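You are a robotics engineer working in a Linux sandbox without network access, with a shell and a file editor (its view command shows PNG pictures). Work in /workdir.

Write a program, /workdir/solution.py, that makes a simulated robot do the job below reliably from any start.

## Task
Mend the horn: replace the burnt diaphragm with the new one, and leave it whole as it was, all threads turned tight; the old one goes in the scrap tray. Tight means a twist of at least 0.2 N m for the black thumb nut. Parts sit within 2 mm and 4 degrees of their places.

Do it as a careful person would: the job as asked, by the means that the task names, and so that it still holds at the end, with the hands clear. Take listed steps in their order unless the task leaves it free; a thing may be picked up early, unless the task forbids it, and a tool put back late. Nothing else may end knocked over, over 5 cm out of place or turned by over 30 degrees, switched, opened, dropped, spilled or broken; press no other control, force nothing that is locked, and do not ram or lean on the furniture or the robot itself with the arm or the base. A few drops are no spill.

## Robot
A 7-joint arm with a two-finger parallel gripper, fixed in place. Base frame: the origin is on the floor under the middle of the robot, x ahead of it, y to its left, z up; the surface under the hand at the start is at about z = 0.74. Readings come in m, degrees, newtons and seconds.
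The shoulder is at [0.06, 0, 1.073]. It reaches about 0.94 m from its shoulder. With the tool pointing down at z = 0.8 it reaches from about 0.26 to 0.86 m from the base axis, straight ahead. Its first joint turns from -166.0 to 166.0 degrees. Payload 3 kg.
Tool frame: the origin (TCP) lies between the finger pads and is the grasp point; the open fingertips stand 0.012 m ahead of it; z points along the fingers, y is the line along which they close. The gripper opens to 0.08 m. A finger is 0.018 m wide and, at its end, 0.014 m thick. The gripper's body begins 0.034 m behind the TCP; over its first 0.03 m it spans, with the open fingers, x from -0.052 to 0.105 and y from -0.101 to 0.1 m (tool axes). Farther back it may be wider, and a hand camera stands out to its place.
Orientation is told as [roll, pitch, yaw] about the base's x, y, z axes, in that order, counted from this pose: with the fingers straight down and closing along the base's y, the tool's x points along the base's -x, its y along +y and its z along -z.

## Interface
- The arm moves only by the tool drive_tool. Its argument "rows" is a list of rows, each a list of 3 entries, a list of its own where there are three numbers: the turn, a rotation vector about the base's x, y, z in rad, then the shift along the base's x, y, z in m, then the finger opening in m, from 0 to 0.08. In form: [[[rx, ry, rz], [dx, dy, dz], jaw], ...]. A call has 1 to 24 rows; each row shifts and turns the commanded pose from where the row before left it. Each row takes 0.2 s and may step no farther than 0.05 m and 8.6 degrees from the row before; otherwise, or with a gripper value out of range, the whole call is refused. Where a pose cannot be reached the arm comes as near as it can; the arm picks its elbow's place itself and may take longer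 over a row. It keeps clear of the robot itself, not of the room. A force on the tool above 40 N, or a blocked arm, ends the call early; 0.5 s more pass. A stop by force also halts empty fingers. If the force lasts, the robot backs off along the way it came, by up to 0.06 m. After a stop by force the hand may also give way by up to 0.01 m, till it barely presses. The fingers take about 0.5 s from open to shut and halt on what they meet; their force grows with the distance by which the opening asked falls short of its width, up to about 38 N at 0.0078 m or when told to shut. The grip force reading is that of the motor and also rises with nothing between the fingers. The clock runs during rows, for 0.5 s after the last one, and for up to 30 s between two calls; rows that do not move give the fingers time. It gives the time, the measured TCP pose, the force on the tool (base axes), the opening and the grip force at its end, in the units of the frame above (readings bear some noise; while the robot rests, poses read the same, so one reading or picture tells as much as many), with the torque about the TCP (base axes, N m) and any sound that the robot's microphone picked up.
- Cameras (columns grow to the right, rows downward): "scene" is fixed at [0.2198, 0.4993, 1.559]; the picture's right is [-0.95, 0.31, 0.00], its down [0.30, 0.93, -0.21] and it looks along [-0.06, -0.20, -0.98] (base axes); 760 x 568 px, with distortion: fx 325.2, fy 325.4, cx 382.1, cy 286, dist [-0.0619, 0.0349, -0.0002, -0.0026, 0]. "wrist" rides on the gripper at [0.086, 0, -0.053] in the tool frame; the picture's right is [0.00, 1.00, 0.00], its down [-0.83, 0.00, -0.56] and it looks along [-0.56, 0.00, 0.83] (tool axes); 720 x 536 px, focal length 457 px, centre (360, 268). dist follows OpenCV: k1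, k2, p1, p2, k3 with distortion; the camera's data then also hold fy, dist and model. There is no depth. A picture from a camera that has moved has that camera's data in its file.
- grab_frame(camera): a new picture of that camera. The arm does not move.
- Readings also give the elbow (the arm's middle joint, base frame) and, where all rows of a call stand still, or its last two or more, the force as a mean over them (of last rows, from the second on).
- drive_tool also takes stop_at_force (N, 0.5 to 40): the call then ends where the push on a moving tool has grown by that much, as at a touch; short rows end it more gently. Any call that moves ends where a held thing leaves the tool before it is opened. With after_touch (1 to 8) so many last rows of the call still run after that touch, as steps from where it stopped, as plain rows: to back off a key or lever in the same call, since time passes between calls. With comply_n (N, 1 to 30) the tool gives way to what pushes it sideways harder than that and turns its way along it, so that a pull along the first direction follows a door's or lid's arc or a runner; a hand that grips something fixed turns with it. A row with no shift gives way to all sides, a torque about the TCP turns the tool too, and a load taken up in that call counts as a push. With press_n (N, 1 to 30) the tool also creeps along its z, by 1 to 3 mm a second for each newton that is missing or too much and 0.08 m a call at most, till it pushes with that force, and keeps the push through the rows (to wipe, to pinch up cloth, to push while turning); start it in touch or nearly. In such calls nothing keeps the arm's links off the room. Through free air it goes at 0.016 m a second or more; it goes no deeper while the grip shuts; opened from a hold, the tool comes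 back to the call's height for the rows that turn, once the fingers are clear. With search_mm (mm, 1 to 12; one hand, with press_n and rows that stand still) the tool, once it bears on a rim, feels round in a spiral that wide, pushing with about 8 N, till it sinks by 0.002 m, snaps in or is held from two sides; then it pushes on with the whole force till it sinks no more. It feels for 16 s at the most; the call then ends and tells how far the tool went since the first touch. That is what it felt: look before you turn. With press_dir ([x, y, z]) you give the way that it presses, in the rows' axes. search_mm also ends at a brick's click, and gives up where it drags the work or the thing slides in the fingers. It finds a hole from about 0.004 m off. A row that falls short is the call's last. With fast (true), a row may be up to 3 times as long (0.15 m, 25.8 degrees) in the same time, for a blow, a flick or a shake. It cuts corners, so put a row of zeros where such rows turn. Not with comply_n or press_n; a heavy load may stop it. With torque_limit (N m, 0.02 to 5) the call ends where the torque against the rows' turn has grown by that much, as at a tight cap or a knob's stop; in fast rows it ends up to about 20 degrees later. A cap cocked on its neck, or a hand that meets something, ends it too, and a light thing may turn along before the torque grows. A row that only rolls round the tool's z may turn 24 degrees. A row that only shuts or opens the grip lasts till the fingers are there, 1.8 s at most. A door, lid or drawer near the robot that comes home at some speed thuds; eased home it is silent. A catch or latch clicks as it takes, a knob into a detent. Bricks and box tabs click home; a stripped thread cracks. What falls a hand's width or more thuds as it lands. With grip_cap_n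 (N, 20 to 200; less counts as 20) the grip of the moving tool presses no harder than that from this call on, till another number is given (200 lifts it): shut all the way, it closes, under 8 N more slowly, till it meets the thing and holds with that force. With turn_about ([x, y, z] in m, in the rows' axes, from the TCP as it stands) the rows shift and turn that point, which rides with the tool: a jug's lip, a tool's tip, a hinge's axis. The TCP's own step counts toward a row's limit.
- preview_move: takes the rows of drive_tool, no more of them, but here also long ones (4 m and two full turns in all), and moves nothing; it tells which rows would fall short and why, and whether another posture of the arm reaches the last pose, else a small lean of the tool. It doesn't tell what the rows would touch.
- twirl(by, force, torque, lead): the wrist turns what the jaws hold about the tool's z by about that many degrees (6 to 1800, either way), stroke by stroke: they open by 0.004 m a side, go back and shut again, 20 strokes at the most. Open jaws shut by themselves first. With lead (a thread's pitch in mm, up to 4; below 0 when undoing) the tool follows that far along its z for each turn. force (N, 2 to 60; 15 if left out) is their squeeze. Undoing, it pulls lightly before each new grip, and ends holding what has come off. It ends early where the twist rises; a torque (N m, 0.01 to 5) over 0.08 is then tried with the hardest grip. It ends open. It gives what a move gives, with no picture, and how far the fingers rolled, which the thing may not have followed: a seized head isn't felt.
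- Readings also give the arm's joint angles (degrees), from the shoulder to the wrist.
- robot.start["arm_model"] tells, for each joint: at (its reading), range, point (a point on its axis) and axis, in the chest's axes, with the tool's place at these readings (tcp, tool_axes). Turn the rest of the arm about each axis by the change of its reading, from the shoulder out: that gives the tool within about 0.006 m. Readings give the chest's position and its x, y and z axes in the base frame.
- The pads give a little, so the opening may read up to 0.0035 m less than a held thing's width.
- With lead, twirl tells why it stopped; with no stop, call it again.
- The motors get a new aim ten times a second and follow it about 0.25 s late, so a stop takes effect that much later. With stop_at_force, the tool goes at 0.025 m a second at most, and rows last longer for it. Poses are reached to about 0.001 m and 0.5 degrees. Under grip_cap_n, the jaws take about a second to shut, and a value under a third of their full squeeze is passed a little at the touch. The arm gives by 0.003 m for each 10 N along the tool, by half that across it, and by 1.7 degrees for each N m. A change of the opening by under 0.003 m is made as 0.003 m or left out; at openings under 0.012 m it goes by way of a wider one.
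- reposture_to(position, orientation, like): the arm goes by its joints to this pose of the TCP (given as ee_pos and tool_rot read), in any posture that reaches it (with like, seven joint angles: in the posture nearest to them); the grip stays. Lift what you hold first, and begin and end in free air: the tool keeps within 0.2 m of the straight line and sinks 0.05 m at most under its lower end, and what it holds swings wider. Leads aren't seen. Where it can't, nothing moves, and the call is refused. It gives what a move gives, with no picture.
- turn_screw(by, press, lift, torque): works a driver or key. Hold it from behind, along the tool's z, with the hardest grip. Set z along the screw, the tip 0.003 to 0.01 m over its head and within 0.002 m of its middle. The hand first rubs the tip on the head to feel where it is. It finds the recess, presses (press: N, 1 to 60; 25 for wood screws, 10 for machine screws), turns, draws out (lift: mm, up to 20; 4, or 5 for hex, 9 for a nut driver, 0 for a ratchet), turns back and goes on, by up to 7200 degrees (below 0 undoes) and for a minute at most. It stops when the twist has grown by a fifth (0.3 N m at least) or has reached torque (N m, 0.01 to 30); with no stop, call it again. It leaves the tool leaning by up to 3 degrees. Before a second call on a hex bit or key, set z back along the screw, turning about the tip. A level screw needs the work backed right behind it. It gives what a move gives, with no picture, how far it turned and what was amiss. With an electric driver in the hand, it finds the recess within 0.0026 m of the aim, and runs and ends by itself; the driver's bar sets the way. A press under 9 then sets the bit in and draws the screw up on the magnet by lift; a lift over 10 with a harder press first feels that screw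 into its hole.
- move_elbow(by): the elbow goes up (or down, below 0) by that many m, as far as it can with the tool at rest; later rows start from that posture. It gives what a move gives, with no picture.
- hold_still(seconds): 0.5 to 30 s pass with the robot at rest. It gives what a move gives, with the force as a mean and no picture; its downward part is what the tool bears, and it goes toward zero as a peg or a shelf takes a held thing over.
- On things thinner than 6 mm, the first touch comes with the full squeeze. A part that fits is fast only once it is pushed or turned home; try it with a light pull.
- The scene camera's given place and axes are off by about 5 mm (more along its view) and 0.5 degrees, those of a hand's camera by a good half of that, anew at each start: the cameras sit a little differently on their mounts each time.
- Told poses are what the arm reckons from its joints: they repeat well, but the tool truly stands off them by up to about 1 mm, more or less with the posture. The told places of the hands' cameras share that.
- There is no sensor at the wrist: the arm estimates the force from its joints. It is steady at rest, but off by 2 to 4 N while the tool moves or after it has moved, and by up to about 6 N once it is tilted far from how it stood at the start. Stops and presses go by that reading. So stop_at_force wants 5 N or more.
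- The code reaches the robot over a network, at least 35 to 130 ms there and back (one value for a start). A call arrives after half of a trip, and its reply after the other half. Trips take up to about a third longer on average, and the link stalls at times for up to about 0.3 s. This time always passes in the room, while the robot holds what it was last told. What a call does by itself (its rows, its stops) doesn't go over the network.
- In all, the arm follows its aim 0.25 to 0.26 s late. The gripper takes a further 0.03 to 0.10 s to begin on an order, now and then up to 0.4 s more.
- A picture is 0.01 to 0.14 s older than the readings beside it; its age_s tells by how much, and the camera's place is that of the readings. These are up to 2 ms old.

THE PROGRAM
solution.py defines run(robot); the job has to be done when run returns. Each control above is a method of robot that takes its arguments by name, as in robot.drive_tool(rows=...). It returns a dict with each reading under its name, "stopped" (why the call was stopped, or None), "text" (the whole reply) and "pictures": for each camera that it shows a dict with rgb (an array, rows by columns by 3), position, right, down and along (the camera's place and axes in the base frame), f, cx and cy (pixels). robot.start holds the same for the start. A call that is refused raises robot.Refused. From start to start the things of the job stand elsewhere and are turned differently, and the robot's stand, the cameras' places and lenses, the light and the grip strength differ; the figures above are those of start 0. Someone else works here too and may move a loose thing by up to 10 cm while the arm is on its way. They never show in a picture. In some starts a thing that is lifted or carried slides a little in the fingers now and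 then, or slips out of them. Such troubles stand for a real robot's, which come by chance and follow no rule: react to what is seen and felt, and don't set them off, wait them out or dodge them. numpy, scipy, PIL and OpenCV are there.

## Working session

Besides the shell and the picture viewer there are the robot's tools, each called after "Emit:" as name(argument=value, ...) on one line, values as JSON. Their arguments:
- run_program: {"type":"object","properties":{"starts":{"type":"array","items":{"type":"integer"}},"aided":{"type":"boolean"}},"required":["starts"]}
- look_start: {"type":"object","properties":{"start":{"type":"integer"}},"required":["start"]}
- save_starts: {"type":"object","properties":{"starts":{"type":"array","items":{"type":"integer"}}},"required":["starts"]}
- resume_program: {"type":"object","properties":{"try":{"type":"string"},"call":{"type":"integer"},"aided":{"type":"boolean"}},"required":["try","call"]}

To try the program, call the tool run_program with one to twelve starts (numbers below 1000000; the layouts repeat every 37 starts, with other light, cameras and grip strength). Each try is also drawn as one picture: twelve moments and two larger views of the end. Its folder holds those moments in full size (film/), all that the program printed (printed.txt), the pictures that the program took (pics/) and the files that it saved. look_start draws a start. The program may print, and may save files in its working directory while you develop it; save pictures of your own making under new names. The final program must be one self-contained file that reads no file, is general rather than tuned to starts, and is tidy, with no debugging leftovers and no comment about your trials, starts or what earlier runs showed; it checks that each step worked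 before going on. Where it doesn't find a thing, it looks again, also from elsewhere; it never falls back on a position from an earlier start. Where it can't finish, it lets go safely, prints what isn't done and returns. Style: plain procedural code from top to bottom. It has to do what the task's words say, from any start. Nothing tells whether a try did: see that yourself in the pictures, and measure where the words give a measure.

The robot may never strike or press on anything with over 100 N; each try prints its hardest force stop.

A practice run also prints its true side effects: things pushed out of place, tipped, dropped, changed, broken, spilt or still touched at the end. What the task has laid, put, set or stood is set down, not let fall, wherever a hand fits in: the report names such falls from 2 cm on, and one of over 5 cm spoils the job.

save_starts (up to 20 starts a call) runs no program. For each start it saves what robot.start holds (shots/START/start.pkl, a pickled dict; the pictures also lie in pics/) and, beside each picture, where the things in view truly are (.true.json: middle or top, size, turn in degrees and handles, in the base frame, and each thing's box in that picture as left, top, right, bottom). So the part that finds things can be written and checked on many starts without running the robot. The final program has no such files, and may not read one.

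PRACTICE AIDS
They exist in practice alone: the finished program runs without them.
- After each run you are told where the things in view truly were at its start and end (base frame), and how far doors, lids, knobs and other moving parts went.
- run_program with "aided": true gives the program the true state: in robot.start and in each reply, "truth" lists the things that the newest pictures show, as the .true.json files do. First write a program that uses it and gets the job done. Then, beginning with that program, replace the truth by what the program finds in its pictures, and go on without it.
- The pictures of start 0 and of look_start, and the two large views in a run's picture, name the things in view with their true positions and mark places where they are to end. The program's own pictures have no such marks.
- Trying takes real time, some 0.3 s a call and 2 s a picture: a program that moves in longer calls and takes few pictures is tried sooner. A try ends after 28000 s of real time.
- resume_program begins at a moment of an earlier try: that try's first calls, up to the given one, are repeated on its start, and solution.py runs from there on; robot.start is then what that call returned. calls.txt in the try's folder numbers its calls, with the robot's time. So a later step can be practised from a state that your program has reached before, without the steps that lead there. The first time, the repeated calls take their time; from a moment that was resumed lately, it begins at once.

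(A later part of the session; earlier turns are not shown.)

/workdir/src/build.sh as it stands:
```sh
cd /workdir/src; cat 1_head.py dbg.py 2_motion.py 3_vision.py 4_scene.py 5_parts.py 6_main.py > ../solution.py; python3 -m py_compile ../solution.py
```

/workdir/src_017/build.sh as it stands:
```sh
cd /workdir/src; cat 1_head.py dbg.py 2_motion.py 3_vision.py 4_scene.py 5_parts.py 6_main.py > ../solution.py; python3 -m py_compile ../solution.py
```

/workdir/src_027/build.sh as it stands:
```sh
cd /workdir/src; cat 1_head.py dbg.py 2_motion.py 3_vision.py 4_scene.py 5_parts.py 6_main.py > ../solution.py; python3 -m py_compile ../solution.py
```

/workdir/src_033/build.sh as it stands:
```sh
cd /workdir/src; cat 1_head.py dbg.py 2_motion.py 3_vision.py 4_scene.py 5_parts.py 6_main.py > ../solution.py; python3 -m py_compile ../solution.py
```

Emit:
run_program(starts=[225,226,227,228,229,230,231,232,233,234,235,236])

```text
start 225: the program ran to its end; ended at 1178 s after 546 calls; force stops 0; side effects: none; picture: runs/036_start225/film.png
truly, at the start (base frame, m): horn driver middle [0.537, 0.536, 0.801], turned 1.0 degrees; diaphragm middle [0.518, 0.374, 0.749], turned -162.0 degrees; driver cover middle [0.537, 0.536, 0.854], turned 1.0 degrees; black thumb nut middle [0.536, 0.582, 0.862], turned 1.0 degrees; black thumb nut middle [0.498, 0.512, 0.862], turned 1.0 degrees; black thumb nut middle [0.577, 0.513, 0.862], turned 1.0 degrees; scrap tray top [0.366, 0.51, 0.744], turned -93.0 degrees; blue lead middle [0.0, 0.414, 0.743]; blue plug middle [0.024, 0.538, 0.747], turned 0.0 degrees; scrap tray middle [0.366, 0.51, 0.752], turned -93.0 degrees; blue plug middle [-0.024, 0.539, 0.747], turned 0.0 degrees
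truly, at the end (base frame, m): horn driver middle [0.537, 0.534, 0.801], turned 0.0 degrees; driver cover middle [0.538, 0.534, 0.854], turned 1.0 degrees; black thumb nut middle [0.537, 0.58, 0.862], turned -158.0 degrees; black thumb nut middle [0.498, 0.511, 0.862], turned 139.0 degrees; black thumb nut middle [0.577, 0.512, 0.862], turned 173.0 degrees; burnt diaphragm middle [0.366, 0.511, 0.753], turned 115.0 degrees; scrap tray top [0.366, 0.51, 0.744], turned -93.0 degrees; scrap tray middle [0.366, 0.51, 0.752], turned -93.0 degrees; blue plug middle [0.024, 0.538, 0.747], turned 0.0 degrees
The horn is mended.

start 226: the program ran to its end; ended at 1351 s after 598 calls; force stops 0; side effects: none; picture: runs/036_start226/film.png
truly, at the start (base frame, m): horn driver middle [0.46, 0.394, 0.801], turned 0.0 degrees; diaphragm middle [0.6, 0.471, 0.749], turned 27.0 degrees; driver cover middle [0.46, 0.394, 0.854], turned 0.0 degrees; black thumb nut middle [0.46, 0.44, 0.862], turned 0.0 degrees; black thumb nut middle [0.42, 0.371, 0.862], turned 0.0 degrees; black thumb nut middle [0.5, 0.371, 0.862], turned 0.0 degrees; scrap tray top [0.28, 0.5, 0.744], turned 0.0 degrees; scrap tray middle [0.28, 0.5, 0.752], turned 0.0 degrees; horn driver leaflet middle [0.442, 0.719, 0.873], turned -8.0 degrees
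truly, at the end (base frame, m): horn driver middle [0.459, 0.396, 0.801], turned 0.0 degrees; driver cover middle [0.459, 0.396, 0.854], turned 0.0 degrees; black thumb nut middle [0.46, 0.442, 0.862], turned 107.0 degrees; black thumb nut middle [0.42, 0.373, 0.862], turned 123.0 degrees; black thumb nut middle [0.499, 0.372, 0.862], turned 98.0 degrees; burnt diaphragm middle [0.281, 0.502, 0.753], turned 21.0 degrees; scrap tray top [0.28, 0.5, 0.744], turned 0.0 degrees; scrap tray middle [0.28, 0.5, 0.752], turned 0.0 degrees; blue plug middle [0.024, 0.488, 0.747], turned 0.0 degrees; blue lead middle [0.0, 0.364, 0.743]; blue plug middle [-0.024, 0.489, 0.747], turned 0.0 degrees; horn driver leaflet middle [0.442, 0.719, 0.873], turned -8.0 degrees; test speaker middle [0.0, 0.635, 0.786], turned 0.0 degrees
The horn is mended.

start 227: the program ran to its end; ended at 1976 s after 941 calls; force stops 0; side effects: none; picture: runs/036_start227/film.png
truly, at the start (base frame, m): horn driver middle [0.536, 0.451, 0.801], turned 51.0 degrees; diaphragm middle [0.754, 0.504, 0.749], turned 65.0 degrees; driver cover middle [0.536, 0.451, 0.854], turned 51.0 degrees; black thumb nut middle [0.5, 0.479, 0.862], turned 51.0 degrees; black thumb nut middle [0.529, 0.405, 0.862], turned 51.0 degrees; black thumb nut middle [0.578, 0.468, 0.862], turned 51.0 degrees; scrap tray top [0.33, 0.55, 0.744], turned 0.0 degrees; scrap tray middle [0.33, 0.55, 0.752], turned 0.0 degrees
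truly, at the end (base frame, m): horn driver middle [0.537, 0.451, 0.801], turned 52.0 degrees; diaphragm middle [0.754, 0.504, 0.749], turned 65.0 degrees; driver cover middle [0.537, 0.451, 0.854], turned 52.0 degrees; black thumb nut middle [0.501, 0.48, 0.862], turned 52.0 degrees; black thumb nut middle [0.531, 0.406, 0.862], turned 52.0 degrees; black thumb nut middle [1.338, 0.77, 0.756], turned 10.0 degrees; scrap tray top [0.33, 0.55, 0.744], turned 0.0 degrees; horn driver leaflet middle [0.583, 0.796, 0.873], turned 11.0 degrees; scrap tray middle [0.33, 0.55, 0.752], turned 0.0 degrees
Setback: the nut could not be turned: None.
Setback: the fingers missed the thumb nut.
Setback: the thumb nut was not found.
Setback: the thumb nut was not found.
Setback: the hand cannot get at the thumb nut.
Setback: the thumb nut was not found.
Setback: the hand cannot get at the thumb nut.
Setback: the thumb nut was not found.
Setback: the hand cannot get at the thumb nut.
Not done: undo nut 1; undo nut 2; undo nut 3; lift the cover off; scrap the burnt diaphragm; seat the new diaphragm; put the cover back; tighten nut 1; tighten nut 2; tighten nut 3; see that the burnt diaphragm is still in the tray.

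start 228: the program ran to its end; ended at 1149 s after 551 calls; force stops 0; side effects: none; picture: runs/036_start228/film.png
truly, at the start (base frame, m): horn driver middle [0.539, 0.516, 0.801], turned -11.0 degrees; diaphragm middle [0.733, 0.423, 0.749], turned -162.0 degrees; driver cover middle [0.539, 0.516, 0.854], turned -11.0 degrees; black thumb nut middle [0.548, 0.561, 0.862], turned -11.0 degrees; black thumb nut middle [0.496, 0.501, 0.862], turned -11.0 degrees; black thumb nut middle [0.574, 0.486, 0.862], turned -11.0 degrees; scrap tray top [0.28, 0.55, 0.744], turned 0.0 degrees
truly, at the end (base frame, m): horn driver middle [0.539, 0.518, 0.801], turned -12.0 degrees; driver cover middle [0.539, 0.519, 0.854], turned -12.0 degrees; black thumb nut middle [0.549, 0.563, 0.862], turned 135.0 degrees; black thumb nut middle [0.495, 0.504, 0.862], turned 174.0 degrees; black thumb nut middle [0.573, 0.487, 0.862], turned 172.0 degrees; burnt diaphragm middle [0.279, 0.55, 0.753], turned -20.0 degrees; scrap tray top [0.28, 0.55, 0.744], turned 0.0 degrees; scrap tray middle [0.28, 0.55, 0.752], turned 0.0 degrees; blue plug middle [0.024, 0.538, 0.747], turned 0.0 degrees; blue lead middle [0.0, 0.414, 0.743]; test speaker middle [0.0, 0.685, 0.786], turned 0.0 degrees
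The horn is mended.

start 229: the program ran to its end; ended at 2141 s after 1060 calls; force stops 0; side effects: hd nut1 on the floor; picture: runs/036_start229/film.png
truly, at the start (base frame, m): horn driver middle [0.444, 0.534, 0.801], turned 12.0 degrees; diaphragm middle [0.663, 0.443, 0.749], turned -4.0 degrees; driver cover middle [0.444, 0.534, 0.854], turned 12.0 degrees; black thumb nut middle [0.434, 0.579, 0.862], turned 12.0 degrees; black thumb nut middle [0.41, 0.504, 0.862], turned 12.0 degrees; black thumb nut middle [0.488, 0.521, 0.862], turned 12.0 degrees; scrap tray top [0.23, 0.6, 0.744], turned 0.0 degrees; scrap tray middle [0.23, 0.6, 0.752], turned 0.0 degrees
truly, at the end (base frame, m): black thumb nut middle [0.268, 0.462, 0.748], turned 121.0 degrees; scrap tray top [0.23, 0.6, 0.744], turned 0.0 degrees; scrap tray middle [0.23, 0.6, 0.752], turned 0.0 degrees; horn driver leaflet middle [0.332, 0.871, 0.873], turned 4.0 degrees; blue plug middle [-0.026, 0.589, 0.747], turned 0.0 degrees; test speaker middle [-0.05, 0.735, 0.786], turned 0.0 degrees
Setback: the thumb nut slipped out of the fingers.
Setback: the thumb nut did not come to rest on its place.
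Setback: the thumb nut slipped out of the fingers.
Setback: the thumb nut was not found.
Setback: the thumb nut was not found.
Setback: the thumb nut was not found.
Setback: the thumb nut was not found.
Setback: the thumb nut was not found.
Setback: the thumb nut was not found.
Not done: undo nut 2; undo nut 3; lift the cover off; scrap the burnt diaphragm; seat the new diaphragm; put the cover back; tighten nut 1; tighten nut 2; tighten nut 3; see that the burnt diaphragm is still in the tray.

start 230: the program ran to its end; ended at 1753 s after 712 calls; force stops 0; side effects: none; picture: runs/036_start230/film.png
truly, at the start (base frame, m): horn driver middle [0.563, 0.575, 0.801], turned 19.0 degrees; diaphragm middle [0.734, 0.481, 0.749], turned -79.0 degrees; driver cover middle [0.563, 0.575, 0.854], turned 19.0 degrees; black thumb nut middle [0.547, 0.618, 0.862], turned 19.0 degrees; black thumb nut middle [0.533, 0.54, 0.862], turned 19.0 degrees; black thumb nut middle [0.608, 0.566, 0.862], turned 19.0 degrees; scrap tray top [0.28, 0.65, 0.744], turned 0.0 degrees
truly, at the end (base frame, m): horn driver middle [0.563, 0.566, 0.801], turned 11.0 degrees; driver cover middle [0.563, 0.566, 0.854], turned 11.0 degrees; black thumb nut middle [0.554, 0.611, 0.862], turned -164.0 degrees; black thumb nut middle [0.529, 0.536, 0.862], turned 152.0 degrees; black thumb nut middle [0.607, 0.552, 0.862], turned 162.0 degrees; burnt diaphragm middle [0.28, 0.651, 0.753], turned 152.0 degrees; scrap tray top [0.28, 0.65, 0.744], turned 0.0 degrees; scrap tray middle [0.28, 0.65, 0.752], turned 0.0 degrees; blue plug middle [0.024, 0.638, 0.747], turned 0.0 degrees; horn driver leaflet middle [0.361, 0.869, 0.873], turned 10.0 degrees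; blue lead middle [0.0, 0.514, 0.743]; test speaker middle [0.0, 0.785, 0.786], turned 0.0 degrees
Setback: the new diaphragm slipped out of the fingers.
Setback: the cover has shifted in the fingers.
Setback: the arm fell short: None.
Setback: the horn had to be looked for again.
The horn is mended.

start 231: the program ran to its end; ended at 1387 s after 593 calls; force stops 1, the hardest at 40 N; side effects: none; picture: runs/036_start231/film.png
truly, at the start (base frame, m): horn driver middle [0.463, 0.594, 0.801], turned -1.0 degrees; diaphragm middle [0.686, 0.566, 0.749], turned -78.0 degrees; driver cover middle [0.463, 0.593, 0.854], turned -1.0 degrees; black thumb nut middle [0.464, 0.64, 0.862], turned -1.0 degrees; black thumb nut middle [0.423, 0.571, 0.862], turned -1.0 degrees; black thumb nut middle [0.503, 0.57, 0.862], turned -1.0 degrees; scrap tray top [0.23, 0.7, 0.744], turned 0.0 degrees; scrap tray middle [0.23, 0.7, 0.752], turned 0.0 degrees; blue lead middle [-0.05, 0.564, 0.743]; blue plug middle [-0.026, 0.688, 0.747], turned 0.0 degrees; blue plug middle [-0.074, 0.688, 0.747], turned 0.0 degrees
truly, at the end (base frame, m): horn driver middle [0.463, 0.595, 0.801], turned -2.0 degrees; driver cover middle [0.463, 0.596, 0.854], turned -2.0 degrees; black thumb nut middle [0.464, 0.641, 0.862], turned 147.0 degrees; black thumb nut middle [0.422, 0.573, 0.862], turned 151.0 degrees; black thumb nut middle [0.502, 0.571, 0.862], turned 171.0 degrees; burnt diaphragm middle [0.23, 0.701, 0.753], turned 29.0 degrees; scrap tray top [0.23, 0.7, 0.744], turned 0.0 degrees; scrap tray middle [0.23, 0.7, 0.752], turned 0.0 degrees; blue plug middle [-0.026, 0.688, 0.747], turned 0.0 degrees; blue lead middle [-0.05, 0.564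, 0.743]; blue plug middle [-0.074, 0.688, 0.747], turned 0.0 degrees; test speaker middle [-0.05, 0.835, 0.786], turned 0.0 degrees
The horn is mended.

start 232: the program ran to its end; ended at 1314 s after 573 calls; force stops 0; side effects: none; picture: runs/036_start232/film.png
truly, at the start (base frame, m): horn driver middle [0.564, 0.466, 0.801], turned 29.0 degrees; diaphragm middle [0.793, 0.395, 0.749], turned -125.0 degrees; driver cover middle [0.564, 0.466, 0.854], turned 29.0 degrees; black thumb nut middle [0.542, 0.506, 0.862], turned 29.0 degrees; black thumb nut middle [0.541, 0.427, 0.862], turned 29.0 degrees; black thumb nut middle [0.61, 0.466, 0.862], turned 29.0 degrees; scrap tray top [0.33, 0.5, 0.744], turned 0.0 degrees
truly, at the end (base frame, m): horn driver middle [0.564, 0.466, 0.801], turned 29.0 degrees; driver cover middle [0.564, 0.466, 0.854], turned 29.0 degrees; black thumb nut middle [0.542, 0.506, 0.862], turned -178.0 degrees; black thumb nut middle [0.54, 0.426, 0.862], turned 171.0 degrees; black thumb nut middle [0.61, 0.464, 0.862], turned -172.0 degrees; burnt diaphragm middle [0.33, 0.502, 0.753], turned 88.0 degrees; scrap tray top [0.33, 0.5, 0.744], turned 0.0 degrees; scrap tray middle [0.33, 0.5, 0.752], turned 0.0 degrees; blue plug middle [0.074, 0.488, 0.747], turned 0.0 degrees; blue lead middle [0.05, 0.364, 0.743]; test speaker middle [0.05, 0.635, 0.786], turned 0.0 degrees
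The horn is mended.

start 233: the program ran to its end; ended at 1226 s after 579 calls; force stops 0; side effects: none; picture: runs/036_start233/film.png
truly, at the start (base frame, m): horn driver middle [0.417, 0.475, 0.801], turned 1.0 degrees; diaphragm middle [0.564, 0.577, 0.749], turned -95.0 degrees; driver cover middle [0.417, 0.475, 0.854], turned 1.0 degrees; black thumb nut middle [0.416, 0.521, 0.862], turned 1.0 degrees; black thumb nut middle [0.378, 0.452, 0.862], turned 1.0 degrees; black thumb nut middle [0.457, 0.453, 0.862], turned 1.0 degrees; scrap tray top [0.23, 0.5, 0.744], turned 0.0 degrees
truly, at the end (base frame, m): horn driver middle [0.418, 0.476, 0.801], turned 0.0 degrees; driver cover middle [0.418, 0.476, 0.854], turned 0.0 degrees; black thumb nut middle [0.417, 0.522, 0.862], turned 129.0 degrees; black thumb nut middle [0.378, 0.452, 0.862], turned -154.0 degrees; black thumb nut middle [0.458, 0.453, 0.862], turned -176.0 degrees; burnt diaphragm middle [0.229, 0.502, 0.753], turned -31.0 degrees; scrap tray top [0.23, 0.5, 0.744], turned 0.0 degrees; scrap tray middle [0.23, 0.5, 0.752], turned 0.0 degrees; blue plug middle [-0.026, 0.488, 0.747], turned 0.0 degrees; horn driver leaflet middle [0.306, 0.736, 0.873], turned 4.0 degrees; blue lead middle [-0.05, 0.364, 0.743]; blue plug middle [-0.074, 0.488, 0.747], turned 0.0 degrees; test speaker middle [-0.05, 0.635, 0.786], turned 0.0 degrees
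The horn is mended.

start 234: the program ran to its end; ended at 500 s after 236 calls; force stops 0; side effects: hd cover is still touched; picture: runs/036_start234/film.png
truly, at the start (base frame, m): horn driver middle [0.378, 0.63, 0.801], turned -25.0 degrees; diaphragm middle [0.625, 0.564, 0.749], turned 77.0 degrees; driver cover middle [0.378, 0.629, 0.854], turned -25.0 degrees; black thumb nut middle [0.398, 0.671, 0.862], turned -25.0 degrees; black thumb nut middle [0.333, 0.625, 0.862], turned -25.0 degrees; black thumb nut middle [0.405, 0.592, 0.862], turned -25.0 degrees; scrap tray top [0.18, 0.7, 0.744], turned 0.0 degrees; scrap tray middle [0.18, 0.7, 0.752], turned 0.0 degrees; blue lead middle [-0.1, 0.564, 0.743]; blue plug middle [-0.076, 0.689, 0.747], turned 0.0 degrees
truly, at the end (base frame, m): horn driver middle [0.378, 0.63, 0.802], turned -25.0 degrees; diaphragm middle [0.625, 0.564, 0.749], turned 77.0 degrees; driver cover middle [0.199, 0.533, 0.91], turned -23.0 degrees; black thumb nut middle [0.142, 0.557, 0.748], turned 41.0 degrees; black thumb nut middle [0.039, 0.638, 0.748], turned 47.0 degrees; black thumb nut middle [0.05, 0.519, 0.748], turned -163.0 degrees; burnt diaphragm middle [0.378, 0.63, 0.841], turned -25.0 degrees; scrap tray top [0.18, 0.7, 0.744], turned 0.0 degrees; scrap tray middle [0.18, 0.7, 0.752], turned 0.0 degrees; blue lead middle [-0.1, 0.564, 0.743]; blue plug middle [-0.076, 0.689, 0.747], turned 0.0 degrees; horn driver leaflet middle [0.292, 0.895, 0.873], turned -3.0 degrees; blue plug middle [-0.124, 0.689, 0.747], turned 0.0 degrees; test speaker middle [-0.1, 0.835, 0.786], turned 0.0 degrees
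Setback: the cover did not come to rest on its place.
Setback: there is no free place for the cover.
Setback: there is no free place for the cover.
Setback: there is no free place for the cover.
Setback: there is no free place for the cover.
Setback: there is no free place for the cover.
Setback: there is no free place for the cover.
Setback: there is no free place for the cover.
Setback: there is no free place for the cover.
Not done: lift the cover off; scrap the burnt diaphragm; seat the new diaphragm; put the cover back; tighten nut 1; tighten nut 2; tighten nut 3; see that the burnt diaphragm is still in the tray.
Setback: there is no free place for the cover.
Setback: there is no free place for the cover.
Setback: there is no free place for the cover.
Setback: there is no free place for the cover.
Setback: there is no free place for the cover.
Setback: there is no free place for the cover.
Setback: there is no free place for the cover.
Setback: there is no free place for the cover.
Setback: there is no free place for the cover.
The hand could not be taken clear.

start 235: the program ran to its end; ended at 1309 s after 586 calls; force stops 0; side effects: none; picture: runs/036_start235/film.png
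truly, at the start (base frame, m): horn driver middle [0.486, 0.496, 0.801], turned 31.0 degrees; diaphragm middle [0.695, 0.526, 0.749], turned 41.0 degrees; driver cover middle [0.486, 0.496, 0.854], turned 31.0 degrees; black thumb nut middle [0.462, 0.535, 0.862], turned 31.0 degrees; black thumb nut middle [0.463, 0.455, 0.862], turned 31.0 degrees; black thumb nut middle [0.532, 0.496, 0.862], turned 31.0 degrees; scrap tray top [0.28, 0.65, 0.744], turned 0.0 degrees
truly, at the end (base frame, m): horn driver middle [0.485, 0.496, 0.801], turned 31.0 degrees; driver cover middle [0.486, 0.496, 0.854], turned 31.0 degrees; black thumb nut middle [0.462, 0.535, 0.862], turned 177.0 degrees; burnt diaphragm middle [0.279, 0.651, 0.753], turned 163.0 degrees; scrap tray top [0.28, 0.65, 0.744], turned 0.0 degrees; scrap tray middle [0.28, 0.65, 0.752], turned 0.0 degrees; blue plug middle [0.024, 0.638, 0.747], turned 0.0 degrees; blue lead middle [0.0, 0.514, 0.743]; test speaker middle [0.0, 0.785, 0.786], turned 0.0 degrees
The horn is mended.

start 236: the program ran to its end; ended at 1423 s after 632 calls; force stops 0; side effects: none; picture: runs/036_start236/film.png
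truly, at the start (base frame, m): horn driver middle [0.482, 0.513, 0.801], turned -16.0 degrees; diaphragm middle [0.425, 0.715, 0.749], turned -161.0 degrees; driver cover middle [0.482, 0.513, 0.854], turned -16.0 degrees; black thumb nut middle [0.495, 0.557, 0.862], turned -16.0 degrees; black thumb nut middle [0.437, 0.502, 0.862], turned -16.0 degrees; black thumb nut middle [0.514, 0.48, 0.862], turned -16.0 degrees; scrap tray top [0.28, 0.65, 0.744], turned 0.0 degrees
truly, at the end (base frame, m): horn driver middle [0.483, 0.512, 0.801], turned -18.0 degrees; driver cover middle [0.484, 0.512, 0.854], turned -18.0 degrees; black thumb nut middle [0.497, 0.555, 0.862], turned -10.0 degrees; black thumb nut middle [0.438, 0.502, 0.862], turned 173.0 degrees; black thumb nut middle [0.514, 0.477, 0.862], turned 127.0 degrees; burnt diaphragm middle [0.28, 0.65, 0.753], turned 24.0 degrees; scrap tray top [0.28, 0.65, 0.744], turned 0.0 degrees; scrap tray middle [0.28, 0.65, 0.752], turned 0.0 degrees; blue plug middle [0.024, 0.638, 0.747], turned 0.0 degrees; blue lead middle [0.0, 0.514, 0.743]; blue plug middle [-0.024, 0.639, 0.747], turned 0.0 degrees; horn driver leaflet middle [0.373, 0.912, 0.873], turned -4.0 degrees; test speaker middle [0.0, 0.785, 0.786], turned 0.0 degrees
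Setback: the thumb nut slipped out of the fingers.
Setback: the thumb nut has shifted in the fingers.
The horn is mended.
```

View /workdir/runs/036_start234/film.png

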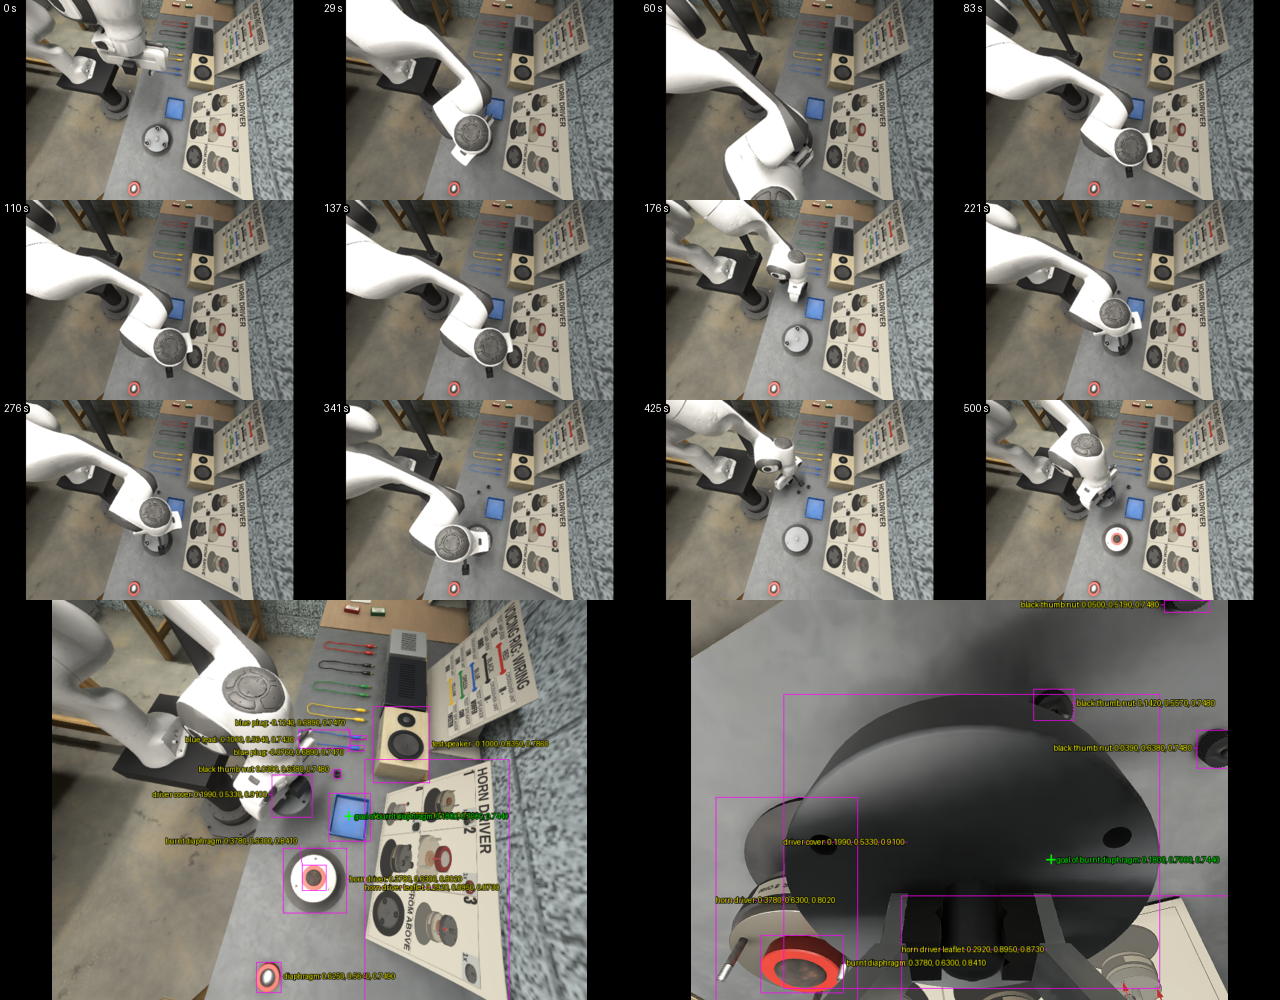

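```bash
cd /workdir; sed -n 25,70p runs/036_start227/calls.txt | tr '\n' ';'; echo; ls runs/036_start227/pics | grep png | sort -n | head -20 | tr '\n' ' '; echo; ls runs/036_start227/film; cat runs/036_start227/pics/$(ls runs/036_start227/pics | grep json | sort -n | sed -n 12p)
```

```text
25 43.3 s drive_tool;26 43.4 s grab_frame;27 46.4 s drive_tool;28 46.4 s grab_frame;29 49.4 s drive_tool;30 49.5 s grab_frame;31 56.7 s drive_tool;32 58.9 s drive_tool;33 59.9 s drive_tool;34 59.9 s grab_frame;35 61.1 s drive_tool;36 62.1 s drive_tool;37 63.1 s drive_tool;38 64.7 s drive_tool;39 65.7 s drive_tool;40 67.2 s drive_tool;41 69.8 s drive_tool;42 70.7 s drive_tool;43 76.5 s drive_tool;44 77.5 s drive_tool;45 83.4 s drive_tool;46 84.4 s drive_tool;47 90.2 s drive_tool;48 91.1 s drive_tool;49 96.9 s drive_tool;50 97.9 s drive_tool;51 103.5 s drive_tool;52 104.4 s drive_tool;53 110.0 s drive_tool;54 111.0 s drive_tool;55 116.7 s drive_tool;56 117.7 s drive_tool;57 123.3 s drive_tool;58 124.2 s drive_tool;59 130.0 s drive_tool;60 131.0 s drive_tool;61 136.8 s drive_tool;62 137.7 s drive_tool;63 143.3 s drive_tool;64 144.2 s drive_tool;65 150.0 s drive_tool;66 151.0 s drive_tool;67 156.8 s drive_tool;68 157.9 s drive_tool;69 160.9 s drive_tool;70 164.4 s drive_tool;
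000_scene.png 000_wrist.png 003_wrist.png 007_wrist.png 010_wrist.png 012_wrist.png 015_wrist.png 023_wrist.png 026_wrist.png 028_wrist.png 032_wrist.png 034_wrist.png 037_wrist.png 042_wrist.png 094_wrist.png 103_wrist.png 106_wrist.png 108_wrist.png 110_wrist.png 113_wrist.png 
00_0s.png
01_57s.png
02_110s.png
03_180s.png
04_287s.png
05_451s.png
06_697s.png
07_867s.png
08_1073s.png
09_1325s.png
10_1635s.png
11_1976s.png
{"position": [0.6382, 0.3847, 0.9996], "right": [-0.7161, 0.698, 0.0034], "down": [0.5782, 0.5904, 0.5631], "along": [0.3911, 0.4053, -0.8263], "f": 456.8, "cx": 360.0, "cy": 268.0, "age_s": 0.024}
```

```bash
cd /workdir; sh src/build.sh; ls runs/036_start227/pics | grep png | sort -n | sed -n '12,18p'; python3 - <<'E'
import cv2,numpy as np,glob
d='/workdir/runs/036_start227/'
ims=[cv2.resize(cv2.imread(d+'pics/%s_wrist.png'%n),None,fx=.6,fy=.6) for n in ('042','094','103')]
cv2.imwrite('/workdir/view/a.png',np.hstack(ims))
E
sed -n 66,100p runs/036_start227/calls.txt | tr '\n' ';'
```

```text
034_wrist.png
037_wrist.png
042_wrist.png
094_wrist.png
103_wrist.png
106_wrist.png
108_wrist.png
66 151.0 s drive_tool;67 156.8 s drive_tool;68 157.9 s drive_tool;69 160.9 s drive_tool;70 164.4 s drive_tool;71 165.4 s drive_tool;72 165.5 s grab_frame;73 166.6 s drive_tool;74 168.2 s drive_tool;75 169.2 s drive_tool;76 170.8 s drive_tool;77 171.9 s drive_tool;78 173.1 s drive_tool;79 175.3 s drive_tool;80 175.3 s grab_frame;81 179.9 s drive_tool;82 180.0 s grab_frame;83 184.9 s drive_tool;84 185.0 s grab_frame;85 188.6 s drive_tool;86 188.7 s grab_frame;87 193.1 s drive_tool;88 193.2 s grab_frame;89 196.1 s drive_tool;90 196.2 s grab_frame;91 199.2 s drive_tool;92 199.2 s grab_frame;93 204.3 s drive_tool;94 206.7 s drive_tool;95 207.0 s grab_frame;96 212.5 s drive_tool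;97 212.5 s grab_frame;98 217.6 s drive_tool;99 217.7 s grab_frame;100 221.7 s drive_tool;
```

View /workdir/view/a.png

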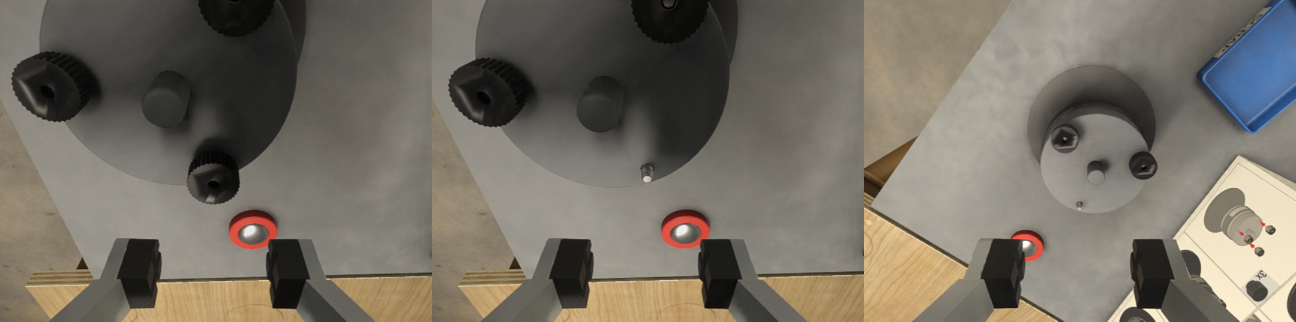

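Emit:
run_program(starts=[227,229,230,234], aided=true)

```text
start 227: the program ran to its end; ended at 1195 s after 584 calls; force stops 0; side effects: none; picture: runs/037_start227/film.png
truly, at the start (base frame, m): horn driver middle [0.536, 0.451, 0.801], turned 51.0 degrees; diaphragm middle [0.754, 0.504, 0.749], turned 65.0 degrees; driver cover middle [0.536, 0.451, 0.854], turned 51.0 degrees; black thumb nut middle [0.5, 0.479, 0.862], turned 51.0 degrees; black thumb nut middle [0.529, 0.405, 0.862], turned 51.0 degrees; black thumb nut middle [0.578, 0.468, 0.862], turned 51.0 degrees; scrap tray top [0.33, 0.55, 0.744], turned 0.0 degrees; scrap tray middle [0.33, 0.55, 0.752], turned 0.0 degrees
truly, at the end (base frame, m): horn driver middle [0.537, 0.45, 0.801], turned 52.0 degrees; driver cover middle [0.536, 0.449, 0.854], turned 52.0 degrees; black thumb nut middle [0.5, 0.478, 0.862], turned -159.0 degrees; black thumb nut middle [0.53, 0.404, 0.862], turned -166.0 degrees; black thumb nut middle [0.579, 0.467, 0.862], turned -157.0 degrees; burnt diaphragm middle [0.331, 0.552, 0.753], turned -86.0 degrees; scrap tray top [0.33, 0.55, 0.744], turned 0.0 degrees; scrap tray middle [0.33, 0.55, 0.752], turned 0.0 degrees; blue plug middle [0.074, 0.538, 0.747], turned 0.0 degrees; blue lead middle [0.05, 0.414, 0.743]; blue plug middle [0.026, 0.538, 0.747], turned 0.0 degrees; test speaker middle [0.05, 0.685, 0.786], turned 0.0 degrees
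The horn is mended.

start 229: the program ran to its end; ended at 1204 s after 559 calls; force stops 1, the hardest at 40 N; side effects: none; picture: runs/037_start229/film.png
truly, at the start (base frame, m): horn driver middle [0.444, 0.534, 0.801], turned 12.0 degrees; diaphragm middle [0.663, 0.443, 0.749], turned -4.0 degrees; driver cover middle [0.444, 0.534, 0.854], turned 12.0 degrees; black thumb nut middle [0.434, 0.579, 0.862], turned 12.0 degrees; black thumb nut middle [0.41, 0.504, 0.862], turned 12.0 degrees; black thumb nut middle [0.488, 0.521, 0.862], turned 12.0 degrees; scrap tray top [0.23, 0.6, 0.744], turned 0.0 degrees; scrap tray middle [0.23, 0.6, 0.752], turned 0.0 degrees
truly, at the end (base frame, m): horn driver middle [0.443, 0.534, 0.801], turned 12.0 degrees; driver cover middle [0.443, 0.535, 0.854], turned 12.0 degrees; black thumb nut middle [0.434, 0.579, 0.862], turned -155.0 degrees; black thumb nut middle [0.409, 0.504, 0.862], turned 168.0 degrees; burnt diaphragm middle [0.23, 0.603, 0.753], turned -28.0 degrees; scrap tray top [0.23, 0.6, 0.744], turned 0.0 degrees; scrap tray middle [0.23, 0.6, 0.752], turned 0.0 degrees; blue plug middle [-0.026, 0.589, 0.747], turned 0.0 degrees; blue lead middle [-0.05, 0.464, 0.743]; test speaker middle [-0.05, 0.735, 0.786], turned 0.0 degrees; horn driver leaflet middle [0.332, 0.871, 0.873], turned 4.0 degrees
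The horn is mended.

start 230: the program ran to its end; ended at 1286 s after 556 calls; force stops 0; side effects: none; picture: runs/037_start230/film.png
truly, at the start (base frame, m): horn driver middle [0.563, 0.575, 0.801], turned 19.0 degrees; diaphragm middle [0.734, 0.481, 0.749], turned -79.0 degrees; driver cover middle [0.563, 0.575, 0.854], turned 19.0 degrees; black thumb nut middle [0.547, 0.618, 0.862], turned 19.0 degrees; black thumb nut middle [0.533, 0.54, 0.862], turned 19.0 degrees; black thumb nut middle [0.608, 0.566, 0.862], turned 19.0 degrees; scrap tray top [0.28, 0.65, 0.744], turned 0.0 degrees
truly, at the end (base frame, m): horn driver middle [0.562, 0.574, 0.801], turned 18.0 degrees; driver cover middle [0.562, 0.574, 0.854], turned 19.0 degrees; black thumb nut middle [0.547, 0.617, 0.862], turned -159.0 degrees; black thumb nut middle [0.532, 0.539, 0.862], turned 165.0 degrees; black thumb nut middle [0.607, 0.564, 0.862], turned -146.0 degrees; burnt diaphragm middle [0.28, 0.651, 0.753], turned -78.0 degrees; scrap tray top [0.28, 0.65, 0.744], turned 0.0 degrees; scrap tray middle [0.28, 0.65, 0.752], turned 0.0 degrees; blue plug middle [0.024, 0.638, 0.747], turned 0.0 degrees; horn driver leaflet middle [0.361, 0.869, 0.873], turned 10.0 degrees; blue lead middle [0.0, 0.514, 0.743]; test speaker middle [0.0, 0.785, 0.786], turned 0.0 degrees
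Setback: the cover does not go on.
The horn is mended.

start 234: the program ran to its end; ended at 1218 s after 537 calls; force stops 0; side effects: none; picture: runs/037_start234/film.png
truly, at the start (base frame, m): horn driver middle [0.378, 0.63, 0.801], turned -25.0 degrees; diaphragm middle [0.625, 0.564, 0.749], turned 77.0 degrees; driver cover middle [0.378, 0.629, 0.854], turned -25.0 degrees; black thumb nut middle [0.398, 0.671, 0.862], turned -25.0 degrees; black thumb nut middle [0.333, 0.625, 0.862], turned -25.0 degrees; black thumb nut middle [0.405, 0.592, 0.862], turned -25.0 degrees; scrap tray top [0.18, 0.7, 0.744], turned 0.0 degrees; scrap tray middle [0.18, 0.7, 0.752], turned 0.0 degrees; blue lead middle [-0.1, 0.564, 0.743]; blue plug middle [-0.076, 0.689, 0.747], turned 0.0 degrees
truly, at the end (base frame, m): horn driver middle [0.378, 0.63, 0.801], turned -25.0 degrees; driver cover middle [0.378, 0.63, 0.854], turned -26.0 degrees; black thumb nut middle [0.398, 0.671, 0.862], turned 121.0 degrees; black thumb nut middle [0.332, 0.626, 0.862], turned 124.0 degrees; black thumb nut middle [0.404, 0.592, 0.862], turned -59.0 degrees; burnt diaphragm middle [0.181, 0.7, 0.753], turned 162.0 degrees; scrap tray top [0.18, 0.7, 0.744], turned 0.0 degrees; scrap tray middle [0.18, 0.7, 0.752], turned 0.0 degrees; horn driver leaflet middle [0.292, 0.895, 0.873], turned -3.0 degrees; blue plug middle [-0.076, 0.689, 0.747], turned 0.0 degrees; blue lead middle [-0.1, 0.564, 0.743]; blue plug middle [-0.124, 0.689, 0.747], turned 0.0 degrees; test speaker middle [-0.1, 0.835, 0.786], turned 0.0 degrees
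The horn is mended.
```

```bash
cd /workdir; cat > dev/peek.py <<'E'
def run(robot):
    r=robot.start
    print({k:r[k] for k in ('time','ee_pos','tool_rot','contact_force','ft_torque','gripper_width','finger_force','stopped')}, [l for l in r['text'].split('\n') if 'heard' in l])
    r=robot.grab_frame(camera='wrist')
    for t in r['truth']:
        if 'centre' in t and t['name'] in ('horn driver','driver cover','black thumb nut','diaphragm','burnt diaphragm'): print(t['name'],t['centre'],t['yaw'],t['tilt'],end='; ')
E
cp dev/peek.py solution.py
```

```text
(no output)
```

Emit:
resume_program(try="036_start227", call=65, aided=true)

```text
start 227: the program ran to its end; ended at 150 s after 1 calls; force stops 0; side effects: hd nut2 is still touched; picture: runs/038_start227/film.png
truly, at the start (base frame, m): horn driver middle [0.536, 0.451, 0.801], turned 51.0 degrees; diaphragm middle [0.754, 0.504, 0.749], turned 65.0 degrees; driver cover middle [0.536, 0.451, 0.854], turned 51.0 degrees; black thumb nut middle [0.5, 0.479, 0.862], turned 51.0 degrees; black thumb nut middle [0.529, 0.405, 0.862], turned 51.0 degrees; black thumb nut middle [0.578, 0.468, 0.862], turned 51.0 degrees; scrap tray top [0.33, 0.55, 0.744], turned 0.0 degrees; scrap tray middle [0.33, 0.55, 0.752], turned 0.0 degrees
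truly, at the end (base frame, m): horn driver middle [0.537, 0.451, 0.801], turned 52.0 degrees; driver cover middle [0.537, 0.451, 0.854], turned 52.0 degrees; black thumb nut middle [0.501, 0.48, 0.862], turned 52.0 degrees; black thumb nut middle [0.531, 0.406, 0.862], turned 52.0 degrees; black thumb nut middle [0.58, 0.468, 0.87], turned -130.0 degrees; scrap tray top [0.33, 0.55, 0.744], turned 0.0 degrees; scrap tray middle [0.33, 0.55, 0.752], turned 0.0 degrees; horn driver leaflet middle [0.596, 0.779, 0.873], turned 16.0 degrees
{'time': 150.0, 'ee_pos': [0.5817, 0.4677, 0.8773], 'tool_rot': [0.0, -0.1, 177.8], 'contact_force': [6.7, 1.9, -0.1], 'ft_torque': [-0.03, -0.08, 0.11], 'gripper_width': 0.0249, 'finger_force': 40.2, 'stopped': None} []
horn driver [0.537, 0.451, 0.801] 52.0 0; diaphragm [0.754, 0.504, 0.749] 65.0 0; driver cover [0.537, 0.451, 0.854] 52.0 0; black thumb nut [0.501, 0.48, 0.862] 52.0 0; black thumb nut [0.531, 0.406, 0.862] 52.0 0; black thumb nut [0.58, 0.468, 0.87] -130.0 0;
```

Emit:
resume_program(try="036_start227", call=66, aided=true)

```text
start 227: the program ran to its end; ended at 151 s after 1 calls; force stops 0; side effects: hd nut2 is still touched; picture: runs/039_start227/film.png
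truly, at the start (base frame, m): horn driver middle [0.536, 0.451, 0.801], turned 51.0 degrees; diaphragm middle [0.754, 0.504, 0.749], turned 65.0 degrees; driver cover middle [0.536, 0.451, 0.854], turned 51.0 degrees; black thumb nut middle [0.5, 0.479, 0.862], turned 51.0 degrees; black thumb nut middle [0.529, 0.405, 0.862], turned 51.0 degrees; black thumb nut middle [0.578, 0.468, 0.862], turned 51.0 degrees; scrap tray top [0.33, 0.55, 0.744], turned 0.0 degrees; scrap tray middle [0.33, 0.55, 0.752], turned 0.0 degrees
truly, at the end (base frame, m): horn driver middle [0.537, 0.451, 0.801], turned 52.0 degrees; driver cover middle [0.537, 0.451, 0.854], turned 52.0 degrees; black thumb nut middle [0.501, 0.48, 0.862], turned 52.0 degrees; black thumb nut middle [0.531, 0.406, 0.862], turned 52.0 degrees; black thumb nut middle [0.577, 0.468, 0.871], turned -131.0 degrees; scrap tray top [0.33, 0.55, 0.744], turned 0.0 degrees; scrap tray middle [0.33, 0.55, 0.752], turned 0.0 degrees; horn driver leaflet middle [0.596, 0.779, 0.873], turned 16.0 degrees
{'time': 151.0, 'ee_pos': [0.5789, 0.4682, 0.8785], 'tool_rot': [0.2, -0.4, 177.6], 'contact_force': [0.2, 0.0, 1.4], 'ft_torque': [-0.01, -0.05, 0.16], 'gripper_width': 0.0249, 'finger_force': 40.2, 'stopped': None} []
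horn driver [0.537, 0.451, 0.801] 52.0 0; driver cover [0.537, 0.451, 0.854] 52.0 0; black thumb nut [0.501, 0.48, 0.862] 52.0 0; black thumb nut [0.531, 0.406, 0.862] 52.0 0; black thumb nut [0.577, 0.468, 0.871] -131.0 0;
```

Emit:
resume_program(try="036_start227", call=67, aided=true)

```text
start 227: the program ran to its end; ended at 157 s after 1 calls; force stops 0; side effects: none; picture: runs/040_start227/film.png
truly, at the start (base frame, m): horn driver middle [0.536, 0.451, 0.801], turned 51.0 degrees; diaphragm middle [0.754, 0.504, 0.749], turned 65.0 degrees; driver cover middle [0.536, 0.451, 0.854], turned 51.0 degrees; black thumb nut middle [0.5, 0.479, 0.862], turned 51.0 degrees; black thumb nut middle [0.529, 0.405, 0.862], turned 51.0 degrees; black thumb nut middle [0.578, 0.468, 0.862], turned 51.0 degrees; scrap tray top [0.33, 0.55, 0.744], turned 0.0 degrees; scrap tray middle [0.33, 0.55, 0.752], turned 0.0 degrees
truly, at the end (base frame, m): horn driver middle [0.537, 0.451, 0.801], turned 52.0 degrees; driver cover middle [0.537, 0.451, 0.854], turned 52.0 degrees; black thumb nut middle [0.501, 0.48, 0.862], turned 52.0 degrees; black thumb nut middle [0.531, 0.406, 0.862], turned 52.0 degrees; black thumb nut middle [1.338, 0.77, 0.756], turned 10.0 degrees; scrap tray top [0.33, 0.55, 0.744], turned 0.0 degrees; scrap tray middle [0.33, 0.55, 0.752], turned 0.0 degrees; horn driver leaflet middle [0.596, 0.779, 0.873], turned 16.0 degrees
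{'time': 156.8, 'ee_pos': [0.5789, 0.4684, 0.8759], 'tool_rot': [0.1, -0.1, 177.3], 'contact_force': [0.7, 0.7, 1.8], 'ft_torque': [0.16, 0.01, -0.1], 'gripper_width': 0.0, 'finger_force': 31.2, 'stopped': None} ['heard: thud']
horn driver [0.537, 0.451, 0.801] 52.0 0; driver cover [0.537, 0.451, 0.854] 52.0 0; black thumb nut [0.501, 0.48, 0.862] 52.0 0; black thumb nut [0.531, 0.406, 0.862] 52.0 0; black thumb nut [1.338, 0.77, 0.756] 10.0 90;
```

```bash
cd /workdir; cat > dev/t27.py <<'E'
import glob,re,numpy as np,collections
np.set_printoptions(precision=1,suppress=True,linewidth=200)
def P(l):
    m=re.search(r'p\[([^\]]*)\] r\[[^\]]*\] F\[([^\]]*)\]',l); return np.array(eval(m.group(1)))*1e3,np.array(eval(m.group(2)))
on=[];off=[];cnt=collections.Counter(); st_on=[];st_off=[]
for f in sorted(glob.glob('runs/0[23]*/log.txt')):
    L=open(f).read().split('\n'); seq=[]; mode=None
    for i,l in enumerate(L):
        if l.startswith('=='): mode='undo' if 'undo' in l else 'tight' if 'tighten' in l else None; seq=[]
        if 'TROUBLE' in l: seq=[]
        if l.startswith('  first touch'): seq=[]; z0=None
        if l.startswith('  pull') and 'drive' in L[i-1] and 'drive' in L[i-2]:
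            b,fb=P(L[i-2]); a,fa=P(L[i-1]); nxt=L[i+1]
            if mode=='undo':
                rec=[a[2]-b[2],a[2]-seq[-1][2] if seq else np.nan,fa[2],fb[2],np.hypot(*(a-b)[:2]),np.hypot(*fb[:2]),len(seq)+1]
                (off if nxt.startswith('off after') else on).append(rec)
                if nxt.startswith('off after'): cnt[len(seq)+1]+=1
            elif mode=='tight':
                (st_off if a[2]-b[2]>1.5 else st_on).append([a[2]-b[2],fa[2],fb[2],np.hypot(*(a-b)[:2]),len(seq)+1])
            seq.append(a)
print(cnt)
q=[0,1,5,50,95,99,100]
for n,A in (('on',on),('on>=12',[r for r in on if r[-1]>=12]),('on>=13',[r for r in on if r[-1]>=13]),('off',off),('start on',st_on),('start off',st_off)):
    if len(A): print(n,len(A)); print(np.nanpercentile(np.array(A),q,axis=0).T)
E
python3 dev/t27.py
```

```text
Counter({13: 113, 12: 11, 14: 1, 19: 1})
on 1508
[[ -0.1   0.    0.    0.    0.1   0.2   1.4]
 [ -0.9  -0.4  -0.1   0.5   1.2   1.4   2.6]
 [-10.5  -8.9  -7.7  -4.7  -2.1  -0.9   1.6]
 [ -2.6  -1.8  -1.1   1.2   3.8   4.6   5.7]
 [  0.    0.    0.    0.    0.1   0.2   1.4]
 [  0.    0.2   0.5   2.6   6.5   8.2  11.6]
 [  1.    1.    1.    6.   12.   12.   18. ]]
on>=12 122
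[[ 0.   0.   0.   0.   0.3  1.3  1.4]
 [-0.5 -0.5 -0.2  0.4  1.2  2.   2.6]
 [-8.9 -8.4 -7.7 -4.3 -1.2  0.5  1.6]
 [-1.7 -1.7 -0.6  1.3  4.2  4.6  5.3]
 [ 0.   0.   0.   0.   0.1  0.4  0.7]
 [ 0.3  0.4  1.   2.9  7.2 10.8 11.6]
 [12.  12.  12.  12.  12.9 16.8 18. ]]
on>=13 7
[[ 0.   0.   0.1  0.4  1.2  1.4  1.4]
 [-0.2 -0.2 -0.2  0.3  1.7  2.   2.1]
 [-2.1 -2.1 -1.9  0.1  1.3  1.5  1.6]
 [ 1.7  1.7  1.9  3.   4.8  5.2  5.3]
 [ 0.   0.   0.   0.1  0.2  0.3  0.3]
 [ 3.4  3.5  3.9  5.5  9.4 10.2 10.4]
 [13.  13.  13.  15.  17.7 17.9 18. ]]
off 126
[[ 1.6  1.7  1.8  2.7  3.3  3.7  3.8]
 [ 0.6  1.6  1.8  2.8  3.5  3.9  4.1]
 [-2.5 -2.2 -1.5 -0.2  1.2  1.8  2.4]
 [-2.5 -1.8 -1.   0.7  3.1  4.8  5.9]
 [ 0.   0.   0.1  0.4  2.1  3.3  5.3]
 [ 0.1  0.2  0.4  2.3  5.9  7.8 12.3]
 [12.  12.  12.  13.  13.  13.8 19. ]]
start on 110
[[ -0.1   0.    0.    0.    0.1   0.1   0.1]
 [-11.9 -10.9  -7.2  -3.1   0.8   1.7   3.4]
 [ -3.7  -3.   -0.8   2.4   5.2   6.5   7.4]
 [  0.    0.    0.    0.    0.1   0.5   0.8]
 [  1.    1.    1.    1.    1.    1.    1. ]]
```

```bash
cd /workdir; cat > dev/t28.py <<'E'
exec(open('dev/t27.py').read().split('on=[]')[0])
for f in sorted(glob.glob('runs/0[23]*/log.txt')):
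    L=open(f).read().split('\n'); seq=[]; mode=None
    for i,l in enumerate(L):
        if l.startswith('=='): mode='undo' if 'undo' in l else None; seq=[]
        if l.startswith('  pull') and mode and 'drive' in L[i-2]:
            b,fb=P(L[i-2]); a,fa=P(L[i-1]); seq.append((b[2],a[2],fb[2],fa[2],np.hypot(*fb[:2])))
        if l.startswith('off after'):
            s=np.array(seq)
            if len(s)>13 or (s[:-1,1]-s[:-1,0]).max()>0.25:
                base=np.median(s[:11,0]-0.5*np.arange(11))
                print(f,i); print('  before',(s[:,0]-base-0.5*np.minimum(np.arange(len(s)),12))[8:]); print('  rise  ',(s[:,1]-s[:,0])[8:],'max early',(s[:8,1]-s[:8,0]).max().round(1)); print('  Fb',s[8:,2],'\n  Fa',s[8:,3])
E
python3 dev/t28.py
```

```text
runs/023_start4/log.txt 275
  before [ 0.2 -0.4  0.3  0.2]
  rise   [0.1 0.  0.  1.9] max early 0.3
  Fb [2.1 0.4 0.9 1.3] 
  Fa [-4.5 -4.1 -6.1  0.3]
runs/024_start101/log.txt 199
  before [-0.4  0.2  0.  -0.5 -0.3  0. ]
  rise   [0.  0.  0.  0.  1.4 2.7] max early 0.0
  Fb [1.7 4.6 3.9 1.9 3.2 1.9] 
  Fa [-6.2 -1.5 -2.7 -4.5  0.1  0. ]
runs/027_start170/log.txt 113
  before [ 0.3  0.  -0.3  0.4 -0.7]
  rise   [0.  0.  0.  1.4 2.6] max early 0.0
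  Fb [2.1 1.7 3.3 2.  1.5] 
  Fa [-2.9 -2.1 -2.  -1.5  0.4]
runs/031_start205/log.txt 272
  before [0.2 0.  0.1 0.  0.4]
  rise   [0.1 0.  0.  0.  1.8] max early 0.3
  Fb [4.  1.5 3.1 0.4 3.1] 
  Fa [-2.5 -3.1 -3.  -3.9  0.1]
runs/031_start207/log.txt 136
  before [-0.9 -0.   0.2  0.4  0.1  0.7  0.5  0.3  0.6  0.9 -0.1]
  rise   [0.  0.  0.  0.2 0.6 0.3 0.3 0.4 0.4 0.  2.8] max early 0.1
  Fb [-1.1  2.7  2.6  2.6  2.8  1.7  3.7  2.5  5.3  3.   0.9] 
  Fa [-7.9 -2.  -2.2  0.   0.5 -2.1 -0.6 -1.4  1.6  0.3  0.1]
runs/032_start214/log.txt 267
  before [-0.5  0.1 -0.5  0.  -0.5]
  rise   [0.  0.  0.  0.  2.9] max early 0.3
  Fb [ 0.4  2.5 -0.1  2.8  0.7] 
  Fa [-4.5 -2.9 -5.2 -2.5 -0.8]
runs/032_start216/log.txt 195
  before [ 0.1 -0.7  0.4  0.6 -0.5]
  rise   [0.  0.  0.  0.8 3. ] max early 0.1
  Fb [ 3.8  0.7  2.7  1.9 -1. ] 
  Fa [-3.4 -6.5 -3.8 -2.3 -1.4]
runs/033_start219/log.txt 188
  before [-0.5  0.1  0.  -0.9 -0.8]
  rise   [0.1 0.  0.  0.  2.7] max early 0.3
  Fb [-1.6  4.3  0.9 -1.7 -1.3] 
  Fa [-7.1 -1.9 -4.7 -7.9 -0.7]
runs/033_start221/log.txt 118
  before [ 0.3 -0.4  0.  -0.1  0.2]
  rise   [0.  0.1 0.  0.  2.5] max early 0.8
  Fb [-1.2 -0.8 -0.3 -0.5 -0.3] 
  Fa [-7.8 -2.8 -7.1 -4.3 -0.3]
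runs/033_start222/log.txt 118
  before [-0.5 -0.2  0.2  0.1 -0.4]
  rise   [0.  0.3 0.  0.  3.2] max early 0.1
  Fb [-2.1  1.   2.1  2.6 -1.9] 
  Fa [-9.6 -6.5 -5.1 -4.9 -2.1]
```

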